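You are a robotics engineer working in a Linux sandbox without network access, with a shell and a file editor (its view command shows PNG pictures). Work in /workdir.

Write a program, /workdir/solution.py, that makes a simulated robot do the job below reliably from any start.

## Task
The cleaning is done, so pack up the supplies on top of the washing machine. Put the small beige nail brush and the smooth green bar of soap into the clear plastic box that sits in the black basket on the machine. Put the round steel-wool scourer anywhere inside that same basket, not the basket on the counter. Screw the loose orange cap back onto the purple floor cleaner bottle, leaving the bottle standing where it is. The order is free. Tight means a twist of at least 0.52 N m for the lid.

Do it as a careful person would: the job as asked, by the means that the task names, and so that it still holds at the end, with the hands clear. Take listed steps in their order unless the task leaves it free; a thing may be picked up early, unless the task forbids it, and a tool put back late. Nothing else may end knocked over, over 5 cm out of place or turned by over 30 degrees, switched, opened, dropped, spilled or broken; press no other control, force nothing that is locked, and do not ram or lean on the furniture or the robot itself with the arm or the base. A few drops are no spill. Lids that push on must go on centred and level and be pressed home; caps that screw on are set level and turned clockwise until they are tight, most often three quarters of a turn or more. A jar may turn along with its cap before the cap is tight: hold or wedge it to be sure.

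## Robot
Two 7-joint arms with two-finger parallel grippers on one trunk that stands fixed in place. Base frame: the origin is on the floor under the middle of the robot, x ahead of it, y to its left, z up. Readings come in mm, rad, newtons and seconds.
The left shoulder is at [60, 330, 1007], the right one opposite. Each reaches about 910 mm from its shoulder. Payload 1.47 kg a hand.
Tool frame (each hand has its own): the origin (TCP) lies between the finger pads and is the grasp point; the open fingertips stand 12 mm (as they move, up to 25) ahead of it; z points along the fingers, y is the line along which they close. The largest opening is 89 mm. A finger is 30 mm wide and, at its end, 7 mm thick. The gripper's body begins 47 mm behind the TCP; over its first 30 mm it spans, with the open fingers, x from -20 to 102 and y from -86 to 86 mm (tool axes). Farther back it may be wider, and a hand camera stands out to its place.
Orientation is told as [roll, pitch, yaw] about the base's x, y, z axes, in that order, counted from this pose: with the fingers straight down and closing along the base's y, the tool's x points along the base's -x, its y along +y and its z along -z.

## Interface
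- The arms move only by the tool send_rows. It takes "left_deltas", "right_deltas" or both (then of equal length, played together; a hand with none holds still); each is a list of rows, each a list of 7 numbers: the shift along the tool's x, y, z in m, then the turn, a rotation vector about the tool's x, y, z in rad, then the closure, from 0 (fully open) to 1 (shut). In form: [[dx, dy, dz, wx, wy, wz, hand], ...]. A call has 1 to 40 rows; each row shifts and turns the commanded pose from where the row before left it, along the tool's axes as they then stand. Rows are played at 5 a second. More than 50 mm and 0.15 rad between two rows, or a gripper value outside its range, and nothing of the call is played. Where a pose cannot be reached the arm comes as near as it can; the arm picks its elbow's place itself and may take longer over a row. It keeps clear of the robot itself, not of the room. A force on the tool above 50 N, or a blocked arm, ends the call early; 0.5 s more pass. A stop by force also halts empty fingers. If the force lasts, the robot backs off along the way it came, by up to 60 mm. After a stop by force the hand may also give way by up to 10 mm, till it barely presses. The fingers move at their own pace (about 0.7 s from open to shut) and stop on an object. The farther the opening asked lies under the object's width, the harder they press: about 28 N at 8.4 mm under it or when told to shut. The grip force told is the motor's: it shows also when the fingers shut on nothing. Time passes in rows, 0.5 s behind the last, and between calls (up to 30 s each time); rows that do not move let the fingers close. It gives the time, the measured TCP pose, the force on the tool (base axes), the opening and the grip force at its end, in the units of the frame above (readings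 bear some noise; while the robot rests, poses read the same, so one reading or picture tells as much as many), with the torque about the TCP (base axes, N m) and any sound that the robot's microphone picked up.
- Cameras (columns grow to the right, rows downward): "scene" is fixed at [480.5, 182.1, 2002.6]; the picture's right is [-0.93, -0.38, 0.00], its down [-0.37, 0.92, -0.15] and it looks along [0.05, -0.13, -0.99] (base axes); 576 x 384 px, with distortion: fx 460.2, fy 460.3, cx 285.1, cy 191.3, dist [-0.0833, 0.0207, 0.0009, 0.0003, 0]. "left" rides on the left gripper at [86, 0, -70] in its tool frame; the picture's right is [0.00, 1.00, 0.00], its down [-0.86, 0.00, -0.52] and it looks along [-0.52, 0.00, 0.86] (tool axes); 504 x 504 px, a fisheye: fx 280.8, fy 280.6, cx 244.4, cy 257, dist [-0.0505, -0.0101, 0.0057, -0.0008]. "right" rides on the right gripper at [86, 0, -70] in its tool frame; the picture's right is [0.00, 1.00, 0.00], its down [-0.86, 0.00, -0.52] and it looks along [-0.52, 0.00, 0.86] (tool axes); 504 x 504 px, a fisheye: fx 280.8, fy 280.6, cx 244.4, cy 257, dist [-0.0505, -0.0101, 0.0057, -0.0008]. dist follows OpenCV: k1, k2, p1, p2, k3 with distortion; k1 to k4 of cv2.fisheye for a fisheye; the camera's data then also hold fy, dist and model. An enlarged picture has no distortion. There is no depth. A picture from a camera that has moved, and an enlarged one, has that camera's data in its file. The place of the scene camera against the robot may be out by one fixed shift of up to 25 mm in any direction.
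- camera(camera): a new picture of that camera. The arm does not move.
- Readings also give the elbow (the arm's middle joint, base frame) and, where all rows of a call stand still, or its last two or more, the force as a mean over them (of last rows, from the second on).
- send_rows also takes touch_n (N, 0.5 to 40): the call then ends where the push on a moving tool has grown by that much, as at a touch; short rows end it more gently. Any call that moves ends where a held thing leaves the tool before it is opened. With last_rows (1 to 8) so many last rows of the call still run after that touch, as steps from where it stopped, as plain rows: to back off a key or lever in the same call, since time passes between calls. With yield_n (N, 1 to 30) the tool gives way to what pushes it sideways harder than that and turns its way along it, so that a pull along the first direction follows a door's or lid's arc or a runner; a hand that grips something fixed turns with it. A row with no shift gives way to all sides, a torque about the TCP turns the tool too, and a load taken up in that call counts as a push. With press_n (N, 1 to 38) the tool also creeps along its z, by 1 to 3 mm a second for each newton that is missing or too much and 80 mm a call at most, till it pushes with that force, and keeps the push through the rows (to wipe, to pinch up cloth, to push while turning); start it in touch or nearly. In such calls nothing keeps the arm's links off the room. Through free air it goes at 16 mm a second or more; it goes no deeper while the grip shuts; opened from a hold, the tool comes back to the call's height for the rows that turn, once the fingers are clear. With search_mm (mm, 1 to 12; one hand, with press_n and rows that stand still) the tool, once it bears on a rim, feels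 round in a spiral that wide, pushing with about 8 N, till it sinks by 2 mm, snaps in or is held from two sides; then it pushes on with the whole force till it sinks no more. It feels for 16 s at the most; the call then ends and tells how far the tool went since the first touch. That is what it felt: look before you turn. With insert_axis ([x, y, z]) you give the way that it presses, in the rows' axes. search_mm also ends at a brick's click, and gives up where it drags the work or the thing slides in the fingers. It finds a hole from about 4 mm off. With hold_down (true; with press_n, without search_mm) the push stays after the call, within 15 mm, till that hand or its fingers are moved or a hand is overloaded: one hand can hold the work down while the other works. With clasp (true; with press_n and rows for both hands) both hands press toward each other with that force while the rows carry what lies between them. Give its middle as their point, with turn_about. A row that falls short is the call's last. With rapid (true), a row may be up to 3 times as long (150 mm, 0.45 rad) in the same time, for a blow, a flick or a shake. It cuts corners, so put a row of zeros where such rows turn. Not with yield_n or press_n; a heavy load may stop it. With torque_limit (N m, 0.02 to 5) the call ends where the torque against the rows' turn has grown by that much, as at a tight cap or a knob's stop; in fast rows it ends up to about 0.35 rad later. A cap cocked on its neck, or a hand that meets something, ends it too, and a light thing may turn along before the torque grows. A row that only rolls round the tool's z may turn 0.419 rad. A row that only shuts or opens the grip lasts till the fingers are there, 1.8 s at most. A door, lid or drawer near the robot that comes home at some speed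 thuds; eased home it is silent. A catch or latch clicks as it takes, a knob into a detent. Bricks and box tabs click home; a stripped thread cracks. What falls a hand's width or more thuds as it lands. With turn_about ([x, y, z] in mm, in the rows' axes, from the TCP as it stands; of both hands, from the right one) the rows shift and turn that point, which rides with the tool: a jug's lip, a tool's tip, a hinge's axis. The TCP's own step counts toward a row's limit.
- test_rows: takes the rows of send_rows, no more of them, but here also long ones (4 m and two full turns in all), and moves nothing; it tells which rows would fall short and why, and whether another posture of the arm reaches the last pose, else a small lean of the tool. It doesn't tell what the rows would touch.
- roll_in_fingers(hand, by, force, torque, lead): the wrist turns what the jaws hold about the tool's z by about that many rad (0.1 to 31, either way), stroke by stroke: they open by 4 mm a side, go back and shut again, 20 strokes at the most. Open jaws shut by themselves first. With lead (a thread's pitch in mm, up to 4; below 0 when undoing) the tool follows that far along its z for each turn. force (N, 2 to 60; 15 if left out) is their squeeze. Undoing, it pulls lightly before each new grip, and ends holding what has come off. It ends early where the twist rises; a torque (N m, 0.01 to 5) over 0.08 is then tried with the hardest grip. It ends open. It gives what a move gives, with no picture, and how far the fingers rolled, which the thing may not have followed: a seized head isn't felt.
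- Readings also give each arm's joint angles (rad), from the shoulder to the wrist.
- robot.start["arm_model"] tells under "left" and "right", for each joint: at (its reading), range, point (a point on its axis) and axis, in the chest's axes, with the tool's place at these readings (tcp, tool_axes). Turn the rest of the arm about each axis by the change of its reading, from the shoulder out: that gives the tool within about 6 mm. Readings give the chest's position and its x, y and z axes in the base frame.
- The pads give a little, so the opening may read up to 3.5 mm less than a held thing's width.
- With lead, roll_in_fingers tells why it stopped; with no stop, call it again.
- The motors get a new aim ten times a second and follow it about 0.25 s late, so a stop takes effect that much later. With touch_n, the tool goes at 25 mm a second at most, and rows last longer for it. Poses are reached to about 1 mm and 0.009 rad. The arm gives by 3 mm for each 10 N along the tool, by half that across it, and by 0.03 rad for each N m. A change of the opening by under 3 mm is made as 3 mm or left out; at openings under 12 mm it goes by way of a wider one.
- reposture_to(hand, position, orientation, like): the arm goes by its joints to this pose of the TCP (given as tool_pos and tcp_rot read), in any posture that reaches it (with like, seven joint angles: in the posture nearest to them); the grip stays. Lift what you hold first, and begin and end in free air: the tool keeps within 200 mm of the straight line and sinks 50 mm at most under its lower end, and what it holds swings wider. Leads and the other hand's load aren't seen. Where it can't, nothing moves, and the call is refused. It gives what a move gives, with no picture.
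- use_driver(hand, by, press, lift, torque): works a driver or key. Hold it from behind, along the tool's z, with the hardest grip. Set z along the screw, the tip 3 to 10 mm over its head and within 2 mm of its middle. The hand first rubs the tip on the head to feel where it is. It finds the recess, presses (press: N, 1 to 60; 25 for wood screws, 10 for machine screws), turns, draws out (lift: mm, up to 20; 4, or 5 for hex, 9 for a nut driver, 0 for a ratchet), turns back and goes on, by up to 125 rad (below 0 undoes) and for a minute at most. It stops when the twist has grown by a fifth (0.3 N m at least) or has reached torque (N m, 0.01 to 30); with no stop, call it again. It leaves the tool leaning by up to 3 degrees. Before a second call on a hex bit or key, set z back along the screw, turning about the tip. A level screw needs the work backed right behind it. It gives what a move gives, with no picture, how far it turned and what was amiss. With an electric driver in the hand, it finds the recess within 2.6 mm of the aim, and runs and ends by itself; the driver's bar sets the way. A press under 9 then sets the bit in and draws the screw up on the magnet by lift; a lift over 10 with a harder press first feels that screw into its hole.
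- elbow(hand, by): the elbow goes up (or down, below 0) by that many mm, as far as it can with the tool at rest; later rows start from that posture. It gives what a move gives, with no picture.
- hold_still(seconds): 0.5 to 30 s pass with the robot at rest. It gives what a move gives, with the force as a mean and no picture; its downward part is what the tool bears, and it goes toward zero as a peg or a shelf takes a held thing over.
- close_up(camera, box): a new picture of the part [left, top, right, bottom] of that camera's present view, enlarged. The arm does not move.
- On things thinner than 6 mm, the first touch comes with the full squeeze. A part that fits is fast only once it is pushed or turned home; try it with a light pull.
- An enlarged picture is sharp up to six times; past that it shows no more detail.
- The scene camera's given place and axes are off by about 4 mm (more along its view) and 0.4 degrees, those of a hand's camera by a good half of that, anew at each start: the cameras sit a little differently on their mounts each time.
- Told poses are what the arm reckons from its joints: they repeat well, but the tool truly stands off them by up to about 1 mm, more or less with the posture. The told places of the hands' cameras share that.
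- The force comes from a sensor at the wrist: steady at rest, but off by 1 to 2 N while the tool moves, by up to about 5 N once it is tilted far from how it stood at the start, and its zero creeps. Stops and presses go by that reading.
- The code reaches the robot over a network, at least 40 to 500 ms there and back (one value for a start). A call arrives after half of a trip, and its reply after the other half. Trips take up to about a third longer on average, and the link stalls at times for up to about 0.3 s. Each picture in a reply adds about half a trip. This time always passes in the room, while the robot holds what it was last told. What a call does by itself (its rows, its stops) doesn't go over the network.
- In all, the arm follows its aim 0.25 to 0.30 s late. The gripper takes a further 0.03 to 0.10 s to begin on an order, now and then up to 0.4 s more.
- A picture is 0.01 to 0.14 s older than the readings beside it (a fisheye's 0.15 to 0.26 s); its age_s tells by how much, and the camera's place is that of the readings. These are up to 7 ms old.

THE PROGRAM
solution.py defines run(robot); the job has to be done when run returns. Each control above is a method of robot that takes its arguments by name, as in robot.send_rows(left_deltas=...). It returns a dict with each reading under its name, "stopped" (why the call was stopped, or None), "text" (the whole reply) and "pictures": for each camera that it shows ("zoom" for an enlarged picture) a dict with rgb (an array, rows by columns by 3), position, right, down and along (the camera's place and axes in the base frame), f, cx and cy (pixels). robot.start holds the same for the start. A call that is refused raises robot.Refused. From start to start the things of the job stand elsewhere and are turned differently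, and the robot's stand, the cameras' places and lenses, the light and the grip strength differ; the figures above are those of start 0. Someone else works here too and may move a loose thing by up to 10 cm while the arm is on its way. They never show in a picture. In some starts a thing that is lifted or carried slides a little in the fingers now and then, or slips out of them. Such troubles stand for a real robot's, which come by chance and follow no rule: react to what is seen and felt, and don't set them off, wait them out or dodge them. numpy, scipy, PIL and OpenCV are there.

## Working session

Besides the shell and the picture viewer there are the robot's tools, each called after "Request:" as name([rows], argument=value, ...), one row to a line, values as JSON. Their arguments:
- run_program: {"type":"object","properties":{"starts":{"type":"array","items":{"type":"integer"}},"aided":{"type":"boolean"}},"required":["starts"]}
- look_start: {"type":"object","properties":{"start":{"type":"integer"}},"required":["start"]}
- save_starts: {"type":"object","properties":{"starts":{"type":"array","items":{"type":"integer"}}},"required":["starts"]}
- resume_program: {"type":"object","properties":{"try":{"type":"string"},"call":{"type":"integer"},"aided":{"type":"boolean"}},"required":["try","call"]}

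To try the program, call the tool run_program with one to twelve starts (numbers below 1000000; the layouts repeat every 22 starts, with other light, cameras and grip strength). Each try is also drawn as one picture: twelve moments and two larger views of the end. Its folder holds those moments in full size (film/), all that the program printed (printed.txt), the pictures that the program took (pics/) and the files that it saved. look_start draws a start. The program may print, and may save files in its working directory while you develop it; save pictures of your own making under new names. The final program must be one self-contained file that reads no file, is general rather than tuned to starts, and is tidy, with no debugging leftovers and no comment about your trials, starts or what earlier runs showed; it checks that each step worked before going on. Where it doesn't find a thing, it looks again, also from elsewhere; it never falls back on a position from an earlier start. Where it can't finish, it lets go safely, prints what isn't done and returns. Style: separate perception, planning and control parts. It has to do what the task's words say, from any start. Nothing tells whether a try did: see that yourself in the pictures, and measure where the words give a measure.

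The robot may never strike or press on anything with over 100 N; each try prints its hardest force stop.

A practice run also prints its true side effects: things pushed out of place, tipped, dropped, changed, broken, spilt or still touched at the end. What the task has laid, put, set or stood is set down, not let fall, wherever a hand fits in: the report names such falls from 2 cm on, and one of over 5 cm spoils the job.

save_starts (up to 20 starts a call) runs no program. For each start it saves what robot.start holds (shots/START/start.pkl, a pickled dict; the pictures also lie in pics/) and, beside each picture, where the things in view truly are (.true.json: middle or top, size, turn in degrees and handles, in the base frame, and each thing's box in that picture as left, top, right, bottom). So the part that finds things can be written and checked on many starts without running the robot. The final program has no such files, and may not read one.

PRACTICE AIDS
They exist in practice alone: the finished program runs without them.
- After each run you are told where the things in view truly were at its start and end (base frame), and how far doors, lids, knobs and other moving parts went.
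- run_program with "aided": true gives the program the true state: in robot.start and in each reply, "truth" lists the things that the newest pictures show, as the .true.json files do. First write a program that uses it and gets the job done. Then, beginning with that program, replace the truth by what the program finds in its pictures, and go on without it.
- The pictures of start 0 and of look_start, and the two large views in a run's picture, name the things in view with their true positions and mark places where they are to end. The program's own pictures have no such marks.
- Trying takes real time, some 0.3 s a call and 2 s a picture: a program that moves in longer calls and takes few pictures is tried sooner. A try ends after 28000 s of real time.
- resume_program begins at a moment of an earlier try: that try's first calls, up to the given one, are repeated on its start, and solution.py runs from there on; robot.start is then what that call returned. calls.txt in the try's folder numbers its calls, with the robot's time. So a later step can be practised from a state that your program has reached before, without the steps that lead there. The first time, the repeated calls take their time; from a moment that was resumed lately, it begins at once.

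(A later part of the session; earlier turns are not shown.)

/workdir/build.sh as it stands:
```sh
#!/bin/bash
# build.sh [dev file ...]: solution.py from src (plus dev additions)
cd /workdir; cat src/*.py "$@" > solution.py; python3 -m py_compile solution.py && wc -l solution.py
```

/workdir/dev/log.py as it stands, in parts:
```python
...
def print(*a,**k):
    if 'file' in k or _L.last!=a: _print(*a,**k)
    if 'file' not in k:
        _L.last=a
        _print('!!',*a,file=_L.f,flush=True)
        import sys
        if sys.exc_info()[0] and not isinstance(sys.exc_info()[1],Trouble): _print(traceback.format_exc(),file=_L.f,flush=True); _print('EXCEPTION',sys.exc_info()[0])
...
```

Request:
run_program(starts=[202,204,205,208], aided=true)

```text
start 202: the program ran to its end; ended at 312 s after 167 calls; force stops 0; side effects: none; picture: runs/037_start202/film.png
truly, at the start (base frame, mm): nail brush middle [690.0, -210.0, 867.0], turned 90.0 degrees; clear box top [723.0, 179.0, 858.0], turned -153.0 degrees; bar of soap middle [439.0, -211.0, 868.0], turned 92.0 degrees; steel scourer middle [395.0, -39.0, 867.0], turned 177.0 degrees; spare basket middle [714.0, 201.0, 923.0], turned -153.0 degrees; cleaner bottle middle [396.0, 153.0, 974.0], turned 106.0 degrees; checked cloth middle [493.0, -659.0, 933.0], its own corners [[498.0, -564.0, 861.0], [485.0, -758.0, 858.0], [511.0, -757.0, 894.0], [518.0, -554.0, 896.0]], 15% lying open; old coir scourer middle [75.0, 534.0, 1364.0]; first louvre pane middle [175.0, 588.0, 1424.0], turned to 0.0 degrees (shut 0.0, open 55.0)
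truly, at the end (base frame, mm): nail brush middle [756.0, 200.0, 875.0], turned -110.0 degrees; bar of soap middle [690.0, 162.0, 873.0], turned 117.0 degrees; steel scourer middle [705.0, 170.0, 908.0], turned 41.0 degrees; spare basket middle [714.0, 201.0, 923.0], turned -153.0 degrees; cleaner bottle middle [399.0, 154.0, 974.0], turned 105.0 degrees; lid middle [399.0, 154.0, 1090.0], turned 160.0 degrees; first louvre pane middle [175.0, 588.0, 1424.0], turned to 0.0 degrees (shut 0.0, open 55.0); second louvre pane middle [175.0, 588.0, 1492.0], turned to 0.0 degrees (shut 0.0, open 55.0); louvre lever middle [166.0, 587.0, 1559.0], turned to 0.0 degrees (shut 0.0, open 55.0)
truly, parts that move: first louvre pane turns from 0 (shut) to 55 (open) degrees: 0 at the start, 0 to 0 on the way, 0 at the end; washer power button slides from 0 (shut) to 2 (open) mm: -0 at the start, -0 to -0 on the way, -0 at the end; washer start button slides from 0 (shut) to 2 (open) mm: -0 at the start, -0 to -0 on the way, -0 at the end; washing machine lid turns from 0 (shut) to 98 (open) degrees: -0 at the start, -0 to -0 on the way, -0 at the end; second louvre pane turns from 0 (shut) to 55 (open) degrees: 0 at the start, 0 to 0 on the way, 0 at the end; louvre lever turns from 0 (shut) to 55 (open) degrees: 0 at the start, 0 to 0 on the way, 0 at the end; fourth louvre pane turns from 0 (shut) to 55 (open) degrees: 0 at the start, 0 to 0 on the way, 0 at the end
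The cap is screwed on with 0.78 N m.
NO DROP
All is packed, and the cap is tight.
calls 167 time 312.2

start 204: the program ran to its end; ended at 672 s after 648 calls; force stops 0; side effects: nail brush on the floor; picture: runs/037_start204/film.png
truly, at the start (base frame, mm): nail brush middle [740.0, -210.0, 867.0], turned 90.0 degrees; clear box top [761.0, 117.0, 858.0], turned 177.0 degrees; bar of soap middle [489.0, -211.0, 868.0], turned 92.0 degrees; steel scourer middle [451.0, -44.0, 867.0], turned -179.0 degrees; spare basket middle [764.0, 141.0, 923.0], turned 177.0 degrees; cleaner bottle middle [448.0, 151.0, 974.0], turned -71.0 degrees; washer power button middle [438.0, -102.0, 850.0], slid to -0.0 (shut 0.0, open 2.0); washer start button middle [457.0, -137.0, 850.0], slid to -0.0 (shut 0.0, open 2.0); lid middle [450.0, 60.0, 862.0], turned 0.0 degrees
truly, at the end (base frame, mm): nail brush middle [102.0, -429.0, 17.0], turned 103.0 degrees; clear box top [758.0, 118.0, 858.0], turned 177.0 degrees; bar of soap middle [805.0, 119.0, 873.0], turned -121.0 degrees; steel scourer middle [759.0, 135.0, 890.0], turned 119.0 degrees; spare basket middle [764.0, 141.0, 923.0], turned 177.0 degrees; cleaner bottle middle [449.0, 152.0, 974.0], turned -73.0 degrees; lid middle [449.0, 152.0, 1090.0], turned -140.0 degrees
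truly, parts that move: washer power button slides from 0 (shut) to 2 (open) mm: -0 at the start, -0 to -0 on the way, -0 at the end; washer start button slides from 0 (shut) to 2 (open) mm: -0 at the start, -0 to -0 on the way, -0 at the end; washing machine lid turns from 0 (shut) to 98 (open) degrees: -0 at the start, -0 to -0 on the way, -0 at the end; first louvre pane turns from 0 (shut) to 55 (open) degrees: 0 at the start, 0 to 0 on the way, 0 at the end; second louvre pane turns from 0 (shut) to 55 (open) degrees: 0 at the start, 0 to 0 on the way, 0 at the end; louvre lever turns from 0 (shut) to 55 (open) degrees: 0 at the start, 0 to 0 on the way, 0 at the end; fourth louvre pane turns from 0 (shut) to 55 (open) degrees: 0 at the start, 0 to 0 on the way, 0 at the end; washer water valve turns from 0 (shut) to 90 (open) degrees: -0 at the start, -0 to -0 on the way, -0 at the end
The cap is screwed on with 0.80 N m.
DROP brush [([512.0, 1.0, 874.0], 90)]
Trouble: dropped
Trouble: stopped (left hand): the held thing left the tool; the commanded pose is now the measured one
Trouble: what looked like the brush is something else
Not done: the nail brush is not in the box
calls 648 time 671.4

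start 205: the program ran to its end; ended at 274 s after 166 calls; force stops 0; side effects: none; picture: runs/037_start205/film.png
truly, at the start (base frame, mm): nail brush middle [690.0, -210.0, 867.0], turned 90.0 degrees; clear box top [667.0, 106.0, 858.0], turned 139.0 degrees; bar of soap middle [439.0, -211.0, 868.0], turned 92.0 degrees; steel scourer middle [400.0, -31.0, 867.0], turned -40.0 degrees; spare basket middle [684.0, 122.0, 923.0], turned 138.0 degrees; cleaner bottle middle [406.0, 219.0, 974.0], turned 108.0 degrees; lid middle [400.0, 60.0, 862.0], turned 0.0 degrees; first louvre pane middle [175.0, 588.0, 1424.0], turned to 0.0 degrees (shut 0.0, open 55.0); washer start button middle [407.0, -137.0, 850.0], slid to -0.0 (shut 0.0, open 2.0)
truly, at the end (base frame, mm): nail brush middle [640.0, 130.0, 875.0], turned 48.0 degrees; bar of soap middle [694.0, 83.0, 873.0], turned 49.0 degrees; steel scourer middle [677.0, 95.0, 902.0], turned 178.0 degrees; spare basket middle [684.0, 122.0, 923.0], turned 139.0 degrees; cleaner bottle middle [405.0, 218.0, 974.0], turned 108.0 degrees; lid middle [405.0, 218.0, 1090.0], turned 118.0 degrees; first louvre pane middle [175.0, 588.0, 1424.0], turned to 0.0 degrees (shut 0.0, open 55.0); second louvre pane middle [175.0, 588.0, 1492.0], turned to 0.0 degrees (shut 0.0, open 55.0); louvre lever middle [166.0, 587.0, 1559.0], turned to 0.0 degrees (shut 0.0, open 55.0)
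truly, parts that move: first louvre pane turns from 0 (shut) to 55 (open) degrees: 0 at the start, 0 to 0 on the way, 0 at the end; washer start button slides from 0 (shut) to 2 (open) mm: -0 at the start, -0 to -0 on the way, -0 at the end; washer power button slides from 0 (shut) to 2 (open) mm: -0 at the start, -0 to -0 on the way, -0 at the end; washing machine lid turns from 0 (shut) to 98 (open) degrees: -0 at the start, -0 to -0 on the way, -0 at the end; washer water valve turns from 0 (shut) to 90 (open) degrees: -0 at the start, -0 to -0 on the way, -0 at the end; second louvre pane turns from 0 (shut) to 55 (open) degrees: 0 at the start, 0 to 0 on the way, 0 at the end; louvre lever turns from 0 (shut) to 55 (open) degrees: 0 at the start, 0 to 0 on the way, 0 at the end
The cap is screwed on with 0.79 N m.
NO DROP
All is packed, and the cap is tight.
calls 165 time 273.8

start 208: the program ran to its end; ended at 288 s after 194 calls; force stops 0; side effects: none; picture: runs/037_start208/film.png
truly, at the start (base frame, mm): nail brush middle [690.0, -160.0, 867.0], turned 90.0 degrees; clear box top [680.0, 279.0, 858.0], turned 102.0 degrees; bar of soap middle [439.0, -161.0, 867.0], turned 92.0 degrees; steel scourer middle [400.0, -29.0, 869.0], turned 154.0 degrees; spare basket middle [704.0, 282.0, 923.0], turned 102.0 degrees; cleaner bottle middle [394.0, 241.0, 975.0], turned 0.0 degrees; checked cloth middle [493.0, -609.0, 933.0], its own corners [[498.0, -514.0, 861.0], [485.0, -708.0, 858.0], [511.0, -707.0, 894.0], [518.0, -504.0, 896.0]], 15% lying open
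truly, at the end (base frame, mm): nail brush middle [679.0, 318.0, 875.0], turned -129.0 degrees; clear box top [680.0, 279.0, 858.0], turned 102.0 degrees; bar of soap middle [689.0, 238.0, 873.0], turned -168.0 degrees; steel scourer middle [683.0, 253.0, 905.0], turned 59.0 degrees; spare basket middle [704.0, 282.0, 923.0], turned 102.0 degrees; cleaner bottle middle [393.0, 239.0, 975.0], turned 2.0 degrees; lid middle [390.0, 239.0, 1090.0], turned 100.0 degrees
truly, parts that move: washer power button slides from 0 (shut) to 2 (open) mm: -0 at the start, -0 to -0 on the way, -0 at the end; washer start button slides from 0 (shut) to 2 (open) mm: -0 at the start, -0 to -0 on the way, -0 at the end; washing machine lid turns from 0 (shut) to 98 (open) degrees: -0 at the start, -0 to -0 on the way, -0 at the end; washer water valve turns from 0 (shut) to 90 (open) degrees: -0 at the start, -0 to -0 on the way, -0 at the end
The cap is screwed on with 0.76 N m.
Trouble: stopped in row 6 (left hand): the held thing left the tool; the commanded pose is now the measured one
NO DROP
All is packed, and the cap is tight.
calls 190 time 288.0
```

```bash
cd /workdir; ./build.sh; cat src/d1_view.py src/e4_bottle.py
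```

```text
2336 solution.py


# ======================================================================================
# Perception: pictures, top views and contours
# ======================================================================================

class View:
    """One picture with its camera. Colour is told as tone, redness and blueness, all of them logarithms."""

    def __init__(self, picture, shift=(0.0, 0.0, 0.0), tint=(0.0, 0.0)):
        self.axes = Rotation.from_matrix(np.array([picture["right"], picture["down"], picture["along"]], float)).as_matrix()
        self.eye = np.array(picture["position"], float) + shift @ self.axes
        self.focal = np.array([picture["f"], picture.get("fy", picture["f"])], float)
        self.middle = np.array([picture["cx"], picture["cy"]], float)
        self.model, self.dist = picture.get("model"), picture.get("dist")
        rgb = np.asarray(picture["rgb"], np.float32) + 4
        self.size = np.array(rgb.shape[1::-1])
        self.tone = np.log(rgb.mean(2))
        logs = np.log(cv2.GaussianBlur(rgb, (0, 0), 0.8))
        self.redness = logs[..., 0] - logs[..., 1] - np.float32(tint[0])
        self.blueness = logs[..., 2] - logs[..., 1] - np.float32(tint[1])
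        self.glare = ramp(np.exp(logs[..., 0]), 209, 239)     # where red is cut off, so that redness tells nothing
        self.colour = np.dstack([0.5 * self.tone, 2 * self.redness, 0.6 * self.blueness])

    def project(self, points):
        """Pixel (column, row) of base-frame points."""
        local = (points - self.eye) @ self.axes.T
        flat = local[..., :2] / np.maximum(local[..., 2:], 1e-3)
        radius = np.linalg.norm(flat, axis=-1, keepdims=True) + 1e-9
        if self.model == "fisheye":
            angle = np.arctan(radius)
            flat = flat / radius * angle * np.polyval([*self.dist[::-1], 1], angle ** 2)
        elif self.model:
            k1, k2, p1, p2, k3 = self.dist
            squared = np.minimum(radius, 1.2) ** 2
            flat = flat * (np.polyval([k3, k2, k1, 1], squared) + 2 * flat @ [[p2], [p1]]) + squared * (p2, p1)
        return flat * self.focal + self.middle

    def margin(self, points):
        """How far inside the picture points lie, in pixels."""
        pixels = self.project(points)
        inside = np.minimum(pixels, self.size - 1 - pixels).min(-1)
        if self.model == "fisheye":
            inside = np.minimum(inside, 0.56 * self.size[0] - np.linalg.norm(pixels - self.middle, axis=-1))
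        return inside

    def scale(self, point):
        """Pixels for each mm at a point."""
        across = np.cross(unit(point - self.eye), self.axes[:2])
        return float(np.linalg.norm(self.project(point + across) - self.project(point), axis=1).mean())


def sample(image, pixels):
    """An image's values at pixels (rows, columns, 2)."""
    pixels = np.clip(pixels, -10, 5000).astype(np.float32)
    return cv2.remap(image, pixels[..., 0], pixels[..., 1], cv2.INTER_LINEAR, borderMode=cv2.BORDER_REPLICATE)


class TopView:
    """A square of the level plane at height z round a place, as a picture shows it, in cells."""

    def __init__(self, view, place, half, z, cell):
        self.view, self.place, self.cell = view, place, cell
        self.u, self.v = grid(half, cell)
        self.points = place.point(self.u, self.v, z)
        self.pixels, self.seen = view.project(self.points), view.margin(self.points) > 0

    def of(self, image):
        blur = 0.4 * self.cell * self.view.scale(self.points[len(self.u) // 2, len(self.u) // 2])
        return sample(cv2.GaussianBlur(image, (0, 0), min(blur, 8)) if blur > 0.6 else image, self.pixels)

    def smooth(self, values, width):
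        return cv2.GaussianBlur(values, (0, 0), width / self.cell)

    def match(self, values, pattern):
        """How well a pattern fits the values with its middle at each cell."""
        return cv2.filter2D(np.float32(values * self.seen), -1, np.float32(pattern), borderType=cv2.BORDER_CONSTANT)

    def scan(self, layers, patterns, half, yaws):
        """The best fit at each cell of patterns(u, v), one for each layer, turned by any of the yaws; and that yaw."""
        u, v = grid(half, self.cell)
        turned = (patterns(*Place(0, 0, yaw).local(np.stack([u, v], -1))) for yaw in yaws)
        scores = np.array([sum(map(self.match, layers, pattern)) for pattern in turned])
        return scores.max(0), np.asarray(yaws)[scores.argmax(0)]

    def peaks(self, score, yaw, spacing, count=1):
        """The best cells as (score, place), each at least so far from the others."""
        score, yaw, found = score.copy(), np.broadcast_to(yaw, score.shape), []
        while len(found) < count and score.max() > 0:
            at = np.unravel_index(score.argmax(), score.shape)
            distance = np.hypot(self.u - self.u[at], self.v - self.v[at])
            weight = np.maximum(score - 0.9 * score[at], 0) * (distance < 3 * self.cell)
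            u, v = (np.average(axis, weights=weight) for axis in (self.u, self.v))
            found.append((float(score[at]), self.place.shifted(u, v, yaw[at])))
            score[distance < spacing] = 0
        return found


def grid(half, cell):
    steps = np.arange(-(half // cell), half // cell + 1) * cell
    return np.meshgrid(steps, steps, indexing="ij")


def band(distance, start, end):
    """Weights that add up to one over the cells whose distance lies between start and end."""
    weights = np.clip(np.minimum(distance - start, end - distance) / 3 + 0.5, 0, 1)
    return weights / weights.sum()


def ramp(values, zero, one):
    return np.clip((values - zero) / (one - zero), 0, 1)


def contour_marks(view, image, model, values, spread, reach, line):
    """Where an image has an edge (or a bright line) near the outline of a convex model.

    For spots all round the outline: how each moves outward with the model's values, how far out
    the edge lies, both in mm, and how clear it is, from 0 to 1.
    """
    nudges = 0.01 * np.vstack([np.zeros(len(spread)), np.diag(spread)])
    points = np.array([model(values + nudge) for nudge in nudges])
    middle = points[0].mean(0)
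    frame = np.linalg.svd([middle - view.eye])[2]
    local = (points[0] - view.eye) @ frame.T
    flat = 1000 * local[:, 1:] / local[:, :1]
    hull = cv2.convexHull(np.float32(flat), returnPoints=False)[:, 0]
    hull = np.r_[hull, hull[0]]
    along = np.r_[0, np.cumsum(np.linalg.norm(np.diff(flat[hull], axis=0), axis=1))]
    side, share = np.divmod(np.interp(np.linspace(0, along[-1], 100, endpoint=False), along, np.arange(len(hull))), 1)
    starts, ends = points[:, hull[side.astype(int)]], points[:, hull[side.astype(int) + 1]]
    spots = starts + share[:, None] * (ends - starts)
    normals = unit(np.cross(ends[0] - starts[0], spots[0] - view.eye))
    normals *= np.sign(((spots[0] - middle) * normals).sum(1, keepdims=True))
    motion = ((spots[1:] - spots[0]) * normals).sum(2).T / (0.01 * spread)

    pixel = 1 / view.scale(middle)
    step = max(reach / 16, 0.35 * pixel)
    width, count = max(round(max(0.2 * reach, 1.3 * pixel) / step), 2), max(int(reach / step), 4)
    offsets = step * np.arange(-count - 2 * width, count + 2 * width + 1)
    profile = sample(image, view.project(spots[0, :, None] + offsets[:, None] * normals[:, None]))
    profile = ndimage.gaussian_filter1d(profile, width / 2.5, axis=1)
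    if line:
        strength = profile[:, 2 * width:-2 * width] - np.maximum(profile[:, :-4 * width], profile[:, 4 * width:])
    else:
        strength = profile[:, width:-3 * width] - profile[:, 3 * width:-width]
        strength = np.linalg.norm(strength, axis=2) if strength.ndim == 3 else strength
    offsets = offsets[2 * width:-2 * width]
    best = (strength * (1 - 0.4 * (offsets / offsets[-1]) ** 2)).argmax(1)
    peak = strength[np.arange(len(best)), best]
    summit = np.maximum(strength - 0.7 * peak[:, None], 1e-6) * (np.abs(offsets - offsets[best, None]) < 2 * width * step)
    return motion, summit @ offsets / summit.sum(1), ramp(peak, 0.08, 0.4) * (view.margin(spots[0]) > 2), np.full(len(best), pixel)


def fit_contour(sights, model, guess, spread, reaches=(12, 6, 3, 2), line=False):
    """Fit a convex model's values to (view, image) pairs; also gives the share of its outline that is borne out."""
    guess, spread = np.array(guess, float), np.array(spread, float)
    values = guess.copy()
    for reach in reaches:
        marks = [contour_marks(view, image, model, values, spread, reach, line) for view, image in sights]
        motion, offset, clarity, pixel = map(np.concatenate, zip(*marks))
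        tolerance, change = 0.35 * reach + 0.5 * pixel, np.zeros(len(values))
        for looseness in (3, 2, 1.5, 1, 1):
            support = clarity / (1 + ((offset - motion @ change) / (looseness * tolerance)) ** 2) ** 2
            weighted = motion.T * support / (1 + pixel ** 2) / 4
            change = np.linalg.solve(weighted @ motion + np.diag(spread ** -2.0), weighted @ offset + (guess - values) / spread ** 2)
        values += change
    return values, float(support.mean())


# ======================================================================================
# Planning: one hand holds the bottle while the other screws the cap on
# ======================================================================================

SIDE_WRISTS = ((0.0, 1.4), (0.0, -0.6), (1.5, 1.0), (-1.5, 1.0), (2.6, 0.8), (-2.6, 0.8))
HOLD_OPENING, SCREWING_OPENING = 84.0, 58.0
HOLD_SHORTFALLS = np.arange(12.0, 33, 4)    # how far short of the bottle's middle the pads may press
CAP_HOVER, CAP_SINK = 38.0, 17.0    # the cap's edge over the neck while the hand looks, and under it once it is seated
SCREWING_Z = NECK_Z + 12            # height of the TCP
STROKE = 1.8                        # how far the wrist rolls for each new grip on the cap


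def plan_bottle_holds(space):
    """Ways to take the bottle by its flat sides, best first."""
    bottle, arm = space.world.bottle, space.arm
    side, skew, dip, camera_up, height = np.array(list(itertools.product(
        (0, np.pi), np.radians((0, 11, -11)), np.radians((0, 15, 30, 45)), (0, 1), (110, 135, 155)))).T
    axes = np.where(camera_up[:, None, None] > 0, tool_axes(bottle.yaw + side + skew + np.pi, np.pi / 2 - dip),
                    tool_axes(bottle.yaw + side + skew, dip - np.pi / 2))
    balls = hand_balls(HOLD_OPENING)
    positions = bottle.point(0, 0, TOP_Z + height) - HOLD_SHORTFALLS[:, None, None] * unit(axes[..., 2] * (1, 1, 0))
    free = (space.hand_gap(positions, axes, balls, ["bottle"]) > 8) & (space.hand_gap(positions, axes, balls) > 5)
    deepest, fits = free.argmax(0), np.flatnonzero(free.any(0))
    position = positions[deepest, np.arange(len(deepest))]
    index, q = arm.postures(position[fits], axes[fits], (0.0, -0.6, 0.6), SIDE_WRISTS)
    first = np.unique(np.round(q * 8), axis=0, return_index=True)[1]
    first = first[space.arm_gap(q[first], balls) > 0] if len(q) else first
    index, q = fits[index[first]], q[first]
    cost = 0.6 * dip[index] + 4 * np.abs(skew[index]) + 0.3 * np.abs(q[:, 2]) + 0.01 * np.abs(height[index] - 130)
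    cost += (HOLD_SHORTFALLS[deepest[index]] / 22) ** 2
    reaches = []
    for back, up in ((80, 0), (55, 60), (20, 125)):
        if not len(q):
            break
        position_in, axes_in = position[index], axes[index]
        path, good = arm.trace(q, [(position_in - back * axes_in[..., 2] + up * Z, axes_in)], step=30.0)
        tools = arm.tool(path)
        gap = np.minimum(space.hand_gap(*tools, balls, ["bottle"]).min(1) - 8, space.arm_gap(path[:, ::-2], balls).min(1))
        good &= (gap > 0) & (space.hand_gap(*tools, balls).min(1) > 1)
        total = cost + crowding(gap) + 0.003 * up + 0.15 / (np.abs(path[..., 5]).min(1) + 0.05)
        reaches += [Reach(path[k, -1], [(position_in[k], axes_in[k])], q[k], total[k], HOLD_OPENING) for k in np.flatnonzero(good)]
        index, q, cost = index[~good], q[~good], cost[~good]
    return sorted(reaches, key=lambda reach: reach.cost)


def plan_screwings(space, grip):
    """Ways to hold the cap over the bottle's neck, each with the balls that the arm sweeps to seat it and screw it on."""
    arm, bottle = space.arm, space.world.bottle
    yaws = np.arange(12) * np.pi / 6
    position, axes = grip.tool_poses(bottle.point(0, 0, NECK_Z + CAP_HOVER), turn(Z, yaws))
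    index, q = arm.postures(position, axes, (0.0, -0.5, 0.5, -1.0, 1.0))
    keep = np.abs(q[:, 6]) + STROKE / 2 + 0.2 < arm.limits[6, 1]
    index, q = index[keep], q[keep]
    if not len(q):
        return []
    seated = position[index] - (CAP_HOVER + CAP_SINK) * Z
    path, good = arm.trace(q, [(seated, axes[index]), (bottle.point(0, 0, SCREWING_Z), tool_axes(yaws[index]))], step=40.0)
    halves, free = zip(*(arm.trace(path[:, -1], [(bottle.point(0, 0, SCREWING_Z), tool_axes(yaws[index] + way * STROKE / 2))])
                         for way in (-1, 1)))
    balls, screwings = hand_balls(SCREWING_OPENING), []
    for k in np.flatnonzero(good & np.all(free, 0)):
        strokes = np.vstack([half[k, ::-2] for half in halves])
        swept = np.vstack([path[k, ::2], strokes])
        gap = min(space.arm_gap(swept, balls).min(), space.hand_gap(*arm.tool(swept), balls, ["bottle"]).min() - 8)
        if gap > 0:
            cover = np.vstack([arm.cover(p, balls) for p in (q[k], path[k, 2], halves[0][k, -1], halves[1][k, -1])]
                              + [arm.cover(p, balls)[len(ARM_BALLS):] for p in strokes])
            cost = crowding(gap) + 0.3 * abs(q[k, 2]) + 0.05 * abs(q[k, 6])
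            screwings.append((Reach(q[k], [], path[k, -1], cost, SCREWING_OPENING), cover))
    return screwings


def plan_capping(world, grip, screwing_arm, holding_arm):
    """Pairs of ways for the screwing and the holding arm that keep clear of each other, best first."""
    holds = plan_bottle_holds(Space(world, holding_arm))[:250]
    if not holds:
        return []
    balls = hand_balls(HOLD_OPENING)
    covers = np.array([np.vstack([holding_arm.cover(q, balls) for q in (hold.entry, hold.final)]) for hold in holds])
    hold_costs, pairs = np.array([hold.cost for hold in holds]), []
    for screwing, cover in plan_screwings(Space(world, screwing_arm), grip):
        gap = ball_gap(covers[..., :3], covers[0, :, 3], cover[:, :3], cover[:, 3]) - ARM_MARGIN
        cost = screwing.cost + hold_costs + crowding(gap)
        pairs += [(cost[k], screwing, holds[k]) for k in np.flatnonzero(gap > 0)]
    return sorted(pairs, key=lambda pair: pair[0])


def plan_cap_grip(world, screwing_arm, holding_arm):
    """The most upright grip with which one arm takes the cap easily and can then screw it on, or None."""
    options = []
    for pitch in PITCHES:
        grip = Grip.planned("cap", pitch)
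        options += [(pick.cost + 2 * abs(pitch), grip) for pick in plan_picks(Space(world, screwing_arm), grip)[:1]]
    options.sort(key=lambda option: option[0])
    return next((grip for _, grip in options[:3] if plan_capping(world, grip, screwing_arm, holding_arm)), None)
```

```bash
cd /workdir; grep -B26 -A6 "left the tool" runs/037_start204/log.txt | grep -v "1 views\|fit_thing" | cut -c1-190 | head -40; python3 dev/slips.py 35
```

```text
  #135 t238 send_r l  [ 414.8   45.4 1036. ] w 62.4 0.0 F [0.0, 0.2, -0.1] -0.02 
  #138 t241 send_r l  [ 361.3  -82.7 1034.6] w 62.4 0.0 F [0.1, 0.2, 0.0] -0.01 
  #141 t245 send_r l  [ 500.  -101.6 1036.9] w 62.8 0.0 F [0.3, -0.2, -0.2] 0.02 
    fit_tumbled brush 3 views #143 share 0.82 pitch 0 roll -90 yaw 114 z 856 err [ 0. -0. -1.] tilt 90 true 90 
    fit_scourer 0.31 (451 -47) 
    find scourer by left #145 (451 -47 0) err (-0 -3 0) tilt 0 z 867 
    inspect done 
SET_ASIDE brush 0.0
    plan_grip brush left -30 2.4s
REST right
PICK left brush -30
  #146 t251 send_r l  [ 500.  -101.6 1036.8] w 43.6 0.1 F [0.3, -0.3, -0.1] 0.01 
  #147 t253 repost l  [495.4   8.4 995.3] w 43.6 0.0 F [0.0, -0.2, 0.2] -0.01 
    find brush by left #149 (512 2 114) err (0 1 -0) tilt 90 z 874 
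    find bottle by left #150 (449 151 113) err (0 -1 6) tilt 0 z 974 
  #151 t257 send_r l  [514.9  -6.2 938.2] w 43.6 0.0 F [0.1, 0.0, -0.3] 0.0 
    find brush by left #153 (512 3 114) err (-0 2 -0) tilt 90 z 874 
    find bottle by left #153 NOT FOUND 
  #154 t259 send_r l  [514.8  -4.5 940.1] w 43.6 0.2 F [0.0, -0.4, 0.1] -0.02 
  #155 t262 send_r l {'touch_n': 3} [515.2  -5.1 889.2] w 43.6 0.0 F [0.2, -0.4, 0.1] -0.01 
  #156 t264 send_r l  [515.3  -5.2 889.5] w 34.1 26.4 F [0.2, -0.5, 1.8] -0.01 
  #157 t267 send_r l  [495.    8.9 994.1] w 34.1 25.9 F [-0.2, 0.0, -0.7] -0.01 
PLACE left 
  #158 t270 repost l  [ 458.4 -154.7  979.5] w 34.1 26.2 F [0.2, 0.1, -0.8] 0.0 
  #159 t272 repost l  [ 474.5 -196.   985.9] w 23.7 0.0 F [-1.1, -1.4, 0.5] -0.01 stopped (left hand): the held thing left the tool
!! Trouble: stopped (left hand): the held thing left the tool; the commanded pose is now the measured one
RECOVER
  #160 t273 hold_s r  [ 195.4 -563.9 1289.9] w 50.8 0.0 F [0.0, 0.2, -0.1] 0.0 
    find box by scene #161 (761 117 176) err (3 -1 -1) tilt None z 858 
    find bottle by scene #162 (449 151 113) err (0 -1 6) tilt 0 z 974 
SEEK ['brush']
035_start204 soap PICK send_r from [ 489. -205.  880.] at + [-0. -2. 75.] lands [-17.  -6. 865.] 0
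035_start204 brush PICK send_r from [ 736. -210.  886.] at + [-8. -4. 66.] lands [ 39.   1. 867.] 77
036_start204 cap PICK send_r from [587. -77. 885.] at + [ -2.   4. 104.] lands [-29.   5. 868.] 180
036_start204 brush PICK repost from [ 736. -210.  885.] at + [-109.  125.  131.] lands [-101.   10.  867.] 180
036_start204 brush PICK send_r from [ 624. -199.  886.] at + [-9. 12. 87.] lands [ 16. -30. 867.] 77
036_start207 soap PLACE repost from [ 537. -202.  882.] at + [129. 140. 184.] lands [ 72.  15. 871.] 12
037_start204 brush PLACE repost from [515.  -5. 890.] at + [ -41. -191.   96.] lands [-413. -424.   17.] 0
037_start208 brush PICK send_r from [ 685. -153.  889.] at + [-1.  2. 58.] lands [  4.  -5. 867.] 0
```

```bash
cd /workdir; python3 -m pyflakes solution.py 2>&1 | head; python3 - <<'EOF'
import ast,re,collections
s=open('/workdir/solution.py').read(); t=ast.parse(s)
words=collections.Counter(re.findall(r'[A-Za-z_]\w*',s))
defs=set()
for n in ast.walk(t):
    if isinstance(n,(ast.FunctionDef,ast.ClassDef)): defs.add(n.name)
    if isinstance(n,(ast.Import,ast.ImportFrom)): defs|={a.asname or a.name for a in n.names}
for n in t.body:
    if isinstance(n,ast.Assign):
        for x in ast.walk(n.targets[0]):
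            if isinstance(x,ast.Name): defs.add(x.id)
print('unused',[d for d in defs if words[d]<2])
# unused locals / params
for f in ast.walk(t):
    if isinstance(f,ast.FunctionDef):
        st={n.id for n in ast.walk(f) if isinstance(n,ast.Name) and isinstance(n.ctx,ast.Store)}|{a.arg for a in f.args.args}
        ld={n.id for n in ast.walk(f) if isinstance(n,ast.Name) and isinstance(n.ctx,ast.Load)}
        u=st-ld-{'_','self','cls'}
        if u: print(f.name,u)
        for a in f.args.args[len(f.args.args)-len(f.args.defaults):]:
            calls=[c for c in ast.walk(t) if isinstance(c,ast.Call) and (getattr(c.func,'attr',None)==f.name or getattr(c.func,'id',None)==f.name)]
            i=[x.arg for x in f.args.args if x.arg not in('self','cls')].index(a.arg)
            if calls and not any(len(c.args)>i or any(k.arg==a.arg for k in c.keywords) or any(isinstance(x,ast.Starred) for x in c.args) for c in calls): print('default never overridden',f.name,a.arg)
L=s.split('\n'); print(collections.Counter(len(l)//10*10 for l in L if len(l)>110))
for i,l in enumerate(L):
    if len(l)>132: print(i+1,len(l),l.strip()[:70])
EOF
grep -nEi "start [0-9]|trial|debug|todo|practice|truth|earlier|open\(" solution.py
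```

```text
python3.13: No module named pyflakes
unused []
default never overridden footprint_gaps ignore
default never overridden ways attempts
default never overridden glide turn_step
enter {'leg'}
take {'name'}
Counter({110: 108, 120: 76, 130: 22, 140: 4})
384 133 change = np.linalg.solve(weighted @ motion + np.diag(spread ** -2.0), 
470 136 sectors.append(-top.match(direction.real, weights * np.cos(2 * angle))
519 137 """Fit a thing's pose to (view, image) pairs, then to the sharpest edg
589 139 starts = [(0, 0, 0, 0), (0, 0, 0, 0.2), (0, 0, 0, -0.2), (0, 0, 0, 0.4
660 136 fits = [fit_contour(sights, model, (guess.x, guess.y, guess.yaw + yaw,
1231 136 target = start + random.uniform(-0.1, 1.1, 7) * (goal - start) + rando
1407 140 """Tool poses and their costs with the gripped thing on the spots (x, 
1439 135 reaches = reaches_from_above(space, *poses_over(grip, spots, tilts), g
1450 135 return good and space.hand_gap(*space.arm.tool(path), balls, ("top", *
1505 135 packed = [other for other in ("soap", "brush") if other != name and ot
1515 140 spots, u, _, yaw = spot_grid(world.machine, np.arange(-70, 120, 22), n
1594 136 """Ways to look down at a point from three sides, best first. The hand
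1606 145 reaches = [Reach(q[k], [(position[index[k]], axes[index[k]]) for posit
1779 133 self.send(hand, [[0, 0, 0, 0, 0, 0, self.closure[hand]]] * 5, may_stop
1839 142 free = np.flatnonzero((space.arm_gap(entries, balls) > -4) & (space.ha
2063 136 """Grip the cap and turn it for one stroke, in steps that cannot overs
```

```bash
cd /workdir; cat build.sh; cat dev/ed.py; wc -l src/*.py solution.py; cmp solution.py keep/v036_untested.py && echo same; awk 'length>132 {print FILENAME": "FNR": "length}' src/*.py
```

```text
#!/bin/bash
# build.sh [dev file ...]: solution.py from src (plus dev additions)
cd /workdir; cat src/*.py "$@" > solution.py; python3 -m py_compile solution.py && wc -l solution.py
def sub(f,a,b):
    f='/workdir/src/'+f.replace('.py','')+'.py'; s=open(f).read(); assert s.count(a)==1,(f,a[:50],s.count(a)); open(f,'w').write(s.replace(a,b))
def between(f,a,b,new):
    f='/workdir/src/'+f.replace('.py','')+'.py'; s=open(f).read(); i=s.index(a); j=s.index(b,i) if b else len(s); open(f,'w').write(s[:i]+new+s[j:])
    33 src/a_head.py
    50 src/b_things.py
   136 src/c_geometry.py
   167 src/d1_view.py
   296 src/d2_find.py
   193 src/d3_eyes.py
   148 src/e1_kinematics.py
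   240 src/e2_world.py
   344 src/e3_carry.py
    97 src/e4_bottle.py
    97 src/f1_control.py
   299 src/f2_skills.py
   236 src/z_run.py
  2336 solution.py
  4672 total
same
src/d1_view.py: 165: 133
src/d2_find.py: 84: 136
src/d2_find.py: 133: 137
src/d2_find.py: 203: 139
src/d2_find.py: 274: 136
src/e2_world.py: 208: 136
src/e3_carry.py: 144: 140
src/e3_carry.py: 176: 135
src/e3_carry.py: 187: 135
src/e3_carry.py: 242: 135
src/e3_carry.py: 252: 140
src/e3_carry.py: 331: 136
src/e3_carry.py: 343: 145
src/f1_control.py: 75: 133
src/f2_skills.py: 38: 142
src/f2_skills.py: 262: 136
```

```bash
cd /workdir; awk 'length>132 {print FILENAME": "FNR": "$0}' src/*.py; echo ----; grep -n "ignore\|attempts\|turn_step\|for leg in\|def take" src/*.py
```

```text
src/d1_view.py: 165:             change = np.linalg.solve(weighted @ motion + np.diag(spread ** -2.0), weighted @ offset + (guess - values) / spread ** 2)
src/d2_find.py: 84:         sectors.append(-top.match(direction.real, weights * np.cos(2 * angle)) - top.match(direction.imag, weights * np.sin(2 * angle)))
src/d2_find.py: 133:     """Fit a thing's pose to (view, image) pairs, then to the sharpest edges: (share of its outline that the images bear out, values)."""
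src/d2_find.py: 203:     starts = [(0, 0, 0, 0), (0, 0, 0, 0.2), (0, 0, 0, -0.2), (0, 0, 0, 0.4), (0, 0, 0, -0.4), (14, 0, 0, 0), (-14, 0, 0, 0), (0, 0, 12, 0)]
src/d2_find.py: 274:     fits = [fit_contour(sights, model, (guess.x, guess.y, guess.yaw + yaw, 0, 0), (25, 25, 0.6, 0.015, 0.015), reaches) for yaw in yaws]
src/e2_world.py: 208:             target = start + random.uniform(-0.1, 1.1, 7) * (goal - start) + random.normal(size=7) * (0.3, 0.3, 0.2, 0.4, 0.3, 0.3, 0.4)
src/e3_carry.py: 144:     """Tool poses and their costs with the gripped thing on the spots (x, y, z, yaw, cost, pitch): either way round, and rolled a little."""
src/e3_carry.py: 176:     reaches = reaches_from_above(space, *poses_over(grip, spots, tilts), grip.balls(RELEASE_PLAY), space.world.in_basket(spots[0, :2]),
src/e3_carry.py: 187:     return good and space.hand_gap(*space.arm.tool(path), balls, ("top", *ignore)).min() > -2 and space.arm_gap(path, balls).min() > -6
src/e3_carry.py: 242:     packed = [other for other in ("soap", "brush") if other != name and other in world.things and world.in_box(world.things[other].xy)]
src/e3_carry.py: 252:     spots, u, _, yaw = spot_grid(world.machine, np.arange(-70, 120, 22), np.arange(-190, 200, 25), np.radians(np.arange(0, 180, 30)), TOP_Z)
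src/e3_carry.py: 331:     """Ways to look down at a point from three sides, best first. The hand keeps its axes, so that its camera's errors stay the same."""
src/e3_carry.py: 343:     reaches = [Reach(q[k], [(position[index[k]], axes[index[k]]) for position in positions], path[k, -1], cost[k]) for k in np.flatnonzero(good)]
src/f1_control.py: 75:         self.send(hand, [[0, 0, 0, 0, 0, 0, self.closure[hand]]] * 5, may_stop=True, press_n=8, insert_axis=down.tolist(), **options)
src/f2_skills.py: 38:         free = np.flatnonzero((space.arm_gap(entries, balls) > -4) & (space.hand_gap(*space.arm.tool(entries), balls) > 3)) if reaches else []
src/f2_skills.py: 262:         """Grip the cap and turn it for one stroke, in steps that cannot overshoot the twist aimed at; gives the angle and the twist."""
----
src/e2_world.py:33:    def taken(self, name, place):
src/e2_world.py:94:    def gap(self, points, ignore=()):
src/e2_world.py:95:        """Distance of points from the nearest obstacle that is not named in ignore."""
src/e2_world.py:97:        if "top" not in ignore:
src/e2_world.py:102:            if getattr(self, name) is not None and name not in ignore:
src/e2_world.py:104:        gaps += [self.thing_gap(name, near) for name in self.things if name not in ignore]
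src/e2_world.py:143:    def hand_gap(self, position, axes, balls, ignore=()):
src/e2_world.py:145:        return (self.world.gap(carried(balls, position, axes), ignore) - balls[:, 3]).min(-1)
src/e2_world.py:201:    def ways(self, attempts=300):
src/e2_world.py:206:        for attempt in range(attempts):
src/e3_carry.py:100:def reaches_from_above(space, position, axes, cost, balls, in_basket, least_gap, ignore, now, slanted=False):
src/e3_carry.py:102:    arm, ignore, tries = space.arm, ("top", *ignore), 24
src/e3_carry.py:109:    gap = space.hand_gap(position, axes, padded, ignore)
src/e3_carry.py:126:            gaps = space.hand_gap(*arm.tool(path[good]), padded, ignore)
src/e3_carry.py:181:def can_follow(space, reach, now, stops, balls, ignore):
src/e3_carry.py:187:    return good and space.hand_gap(*space.arm.tool(path), balls, ("top", *ignore)).min() > -2 and space.arm_gap(path, balls).min() > -6
src/e3_carry.py:207:def footprint_gaps(world, name, spots, ignore=()):
src/e3_carry.py:210:    return (world.gap(carried(load, spots[:, :3], turn(Z, spots[:, 3])), ("top", name, *ignore)) - load[:, 3]).min(-1)
src/f1_control.py:55:    def glide(self, hand, stops, step=12.0, turn_step=0.08, **options):
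src/f1_control.py:61:            count = int(np.ceil(max(np.linalg.norm(end - position) / step, np.linalg.norm(spin) / turn_step, 1)))
src/f2_skills.py:52:    def enter(self, hand, reach, aim, ignore):
src/f2_skills.py:56:        for leg in range(len(reach.stops)):
src/f2_skills.py:59:            if not can_follow(self.space(hand), reach, self.body.joints(hand), stops, balls, ignore):
src/z_run.py:68:    def take(self, name, hands, choose):
```

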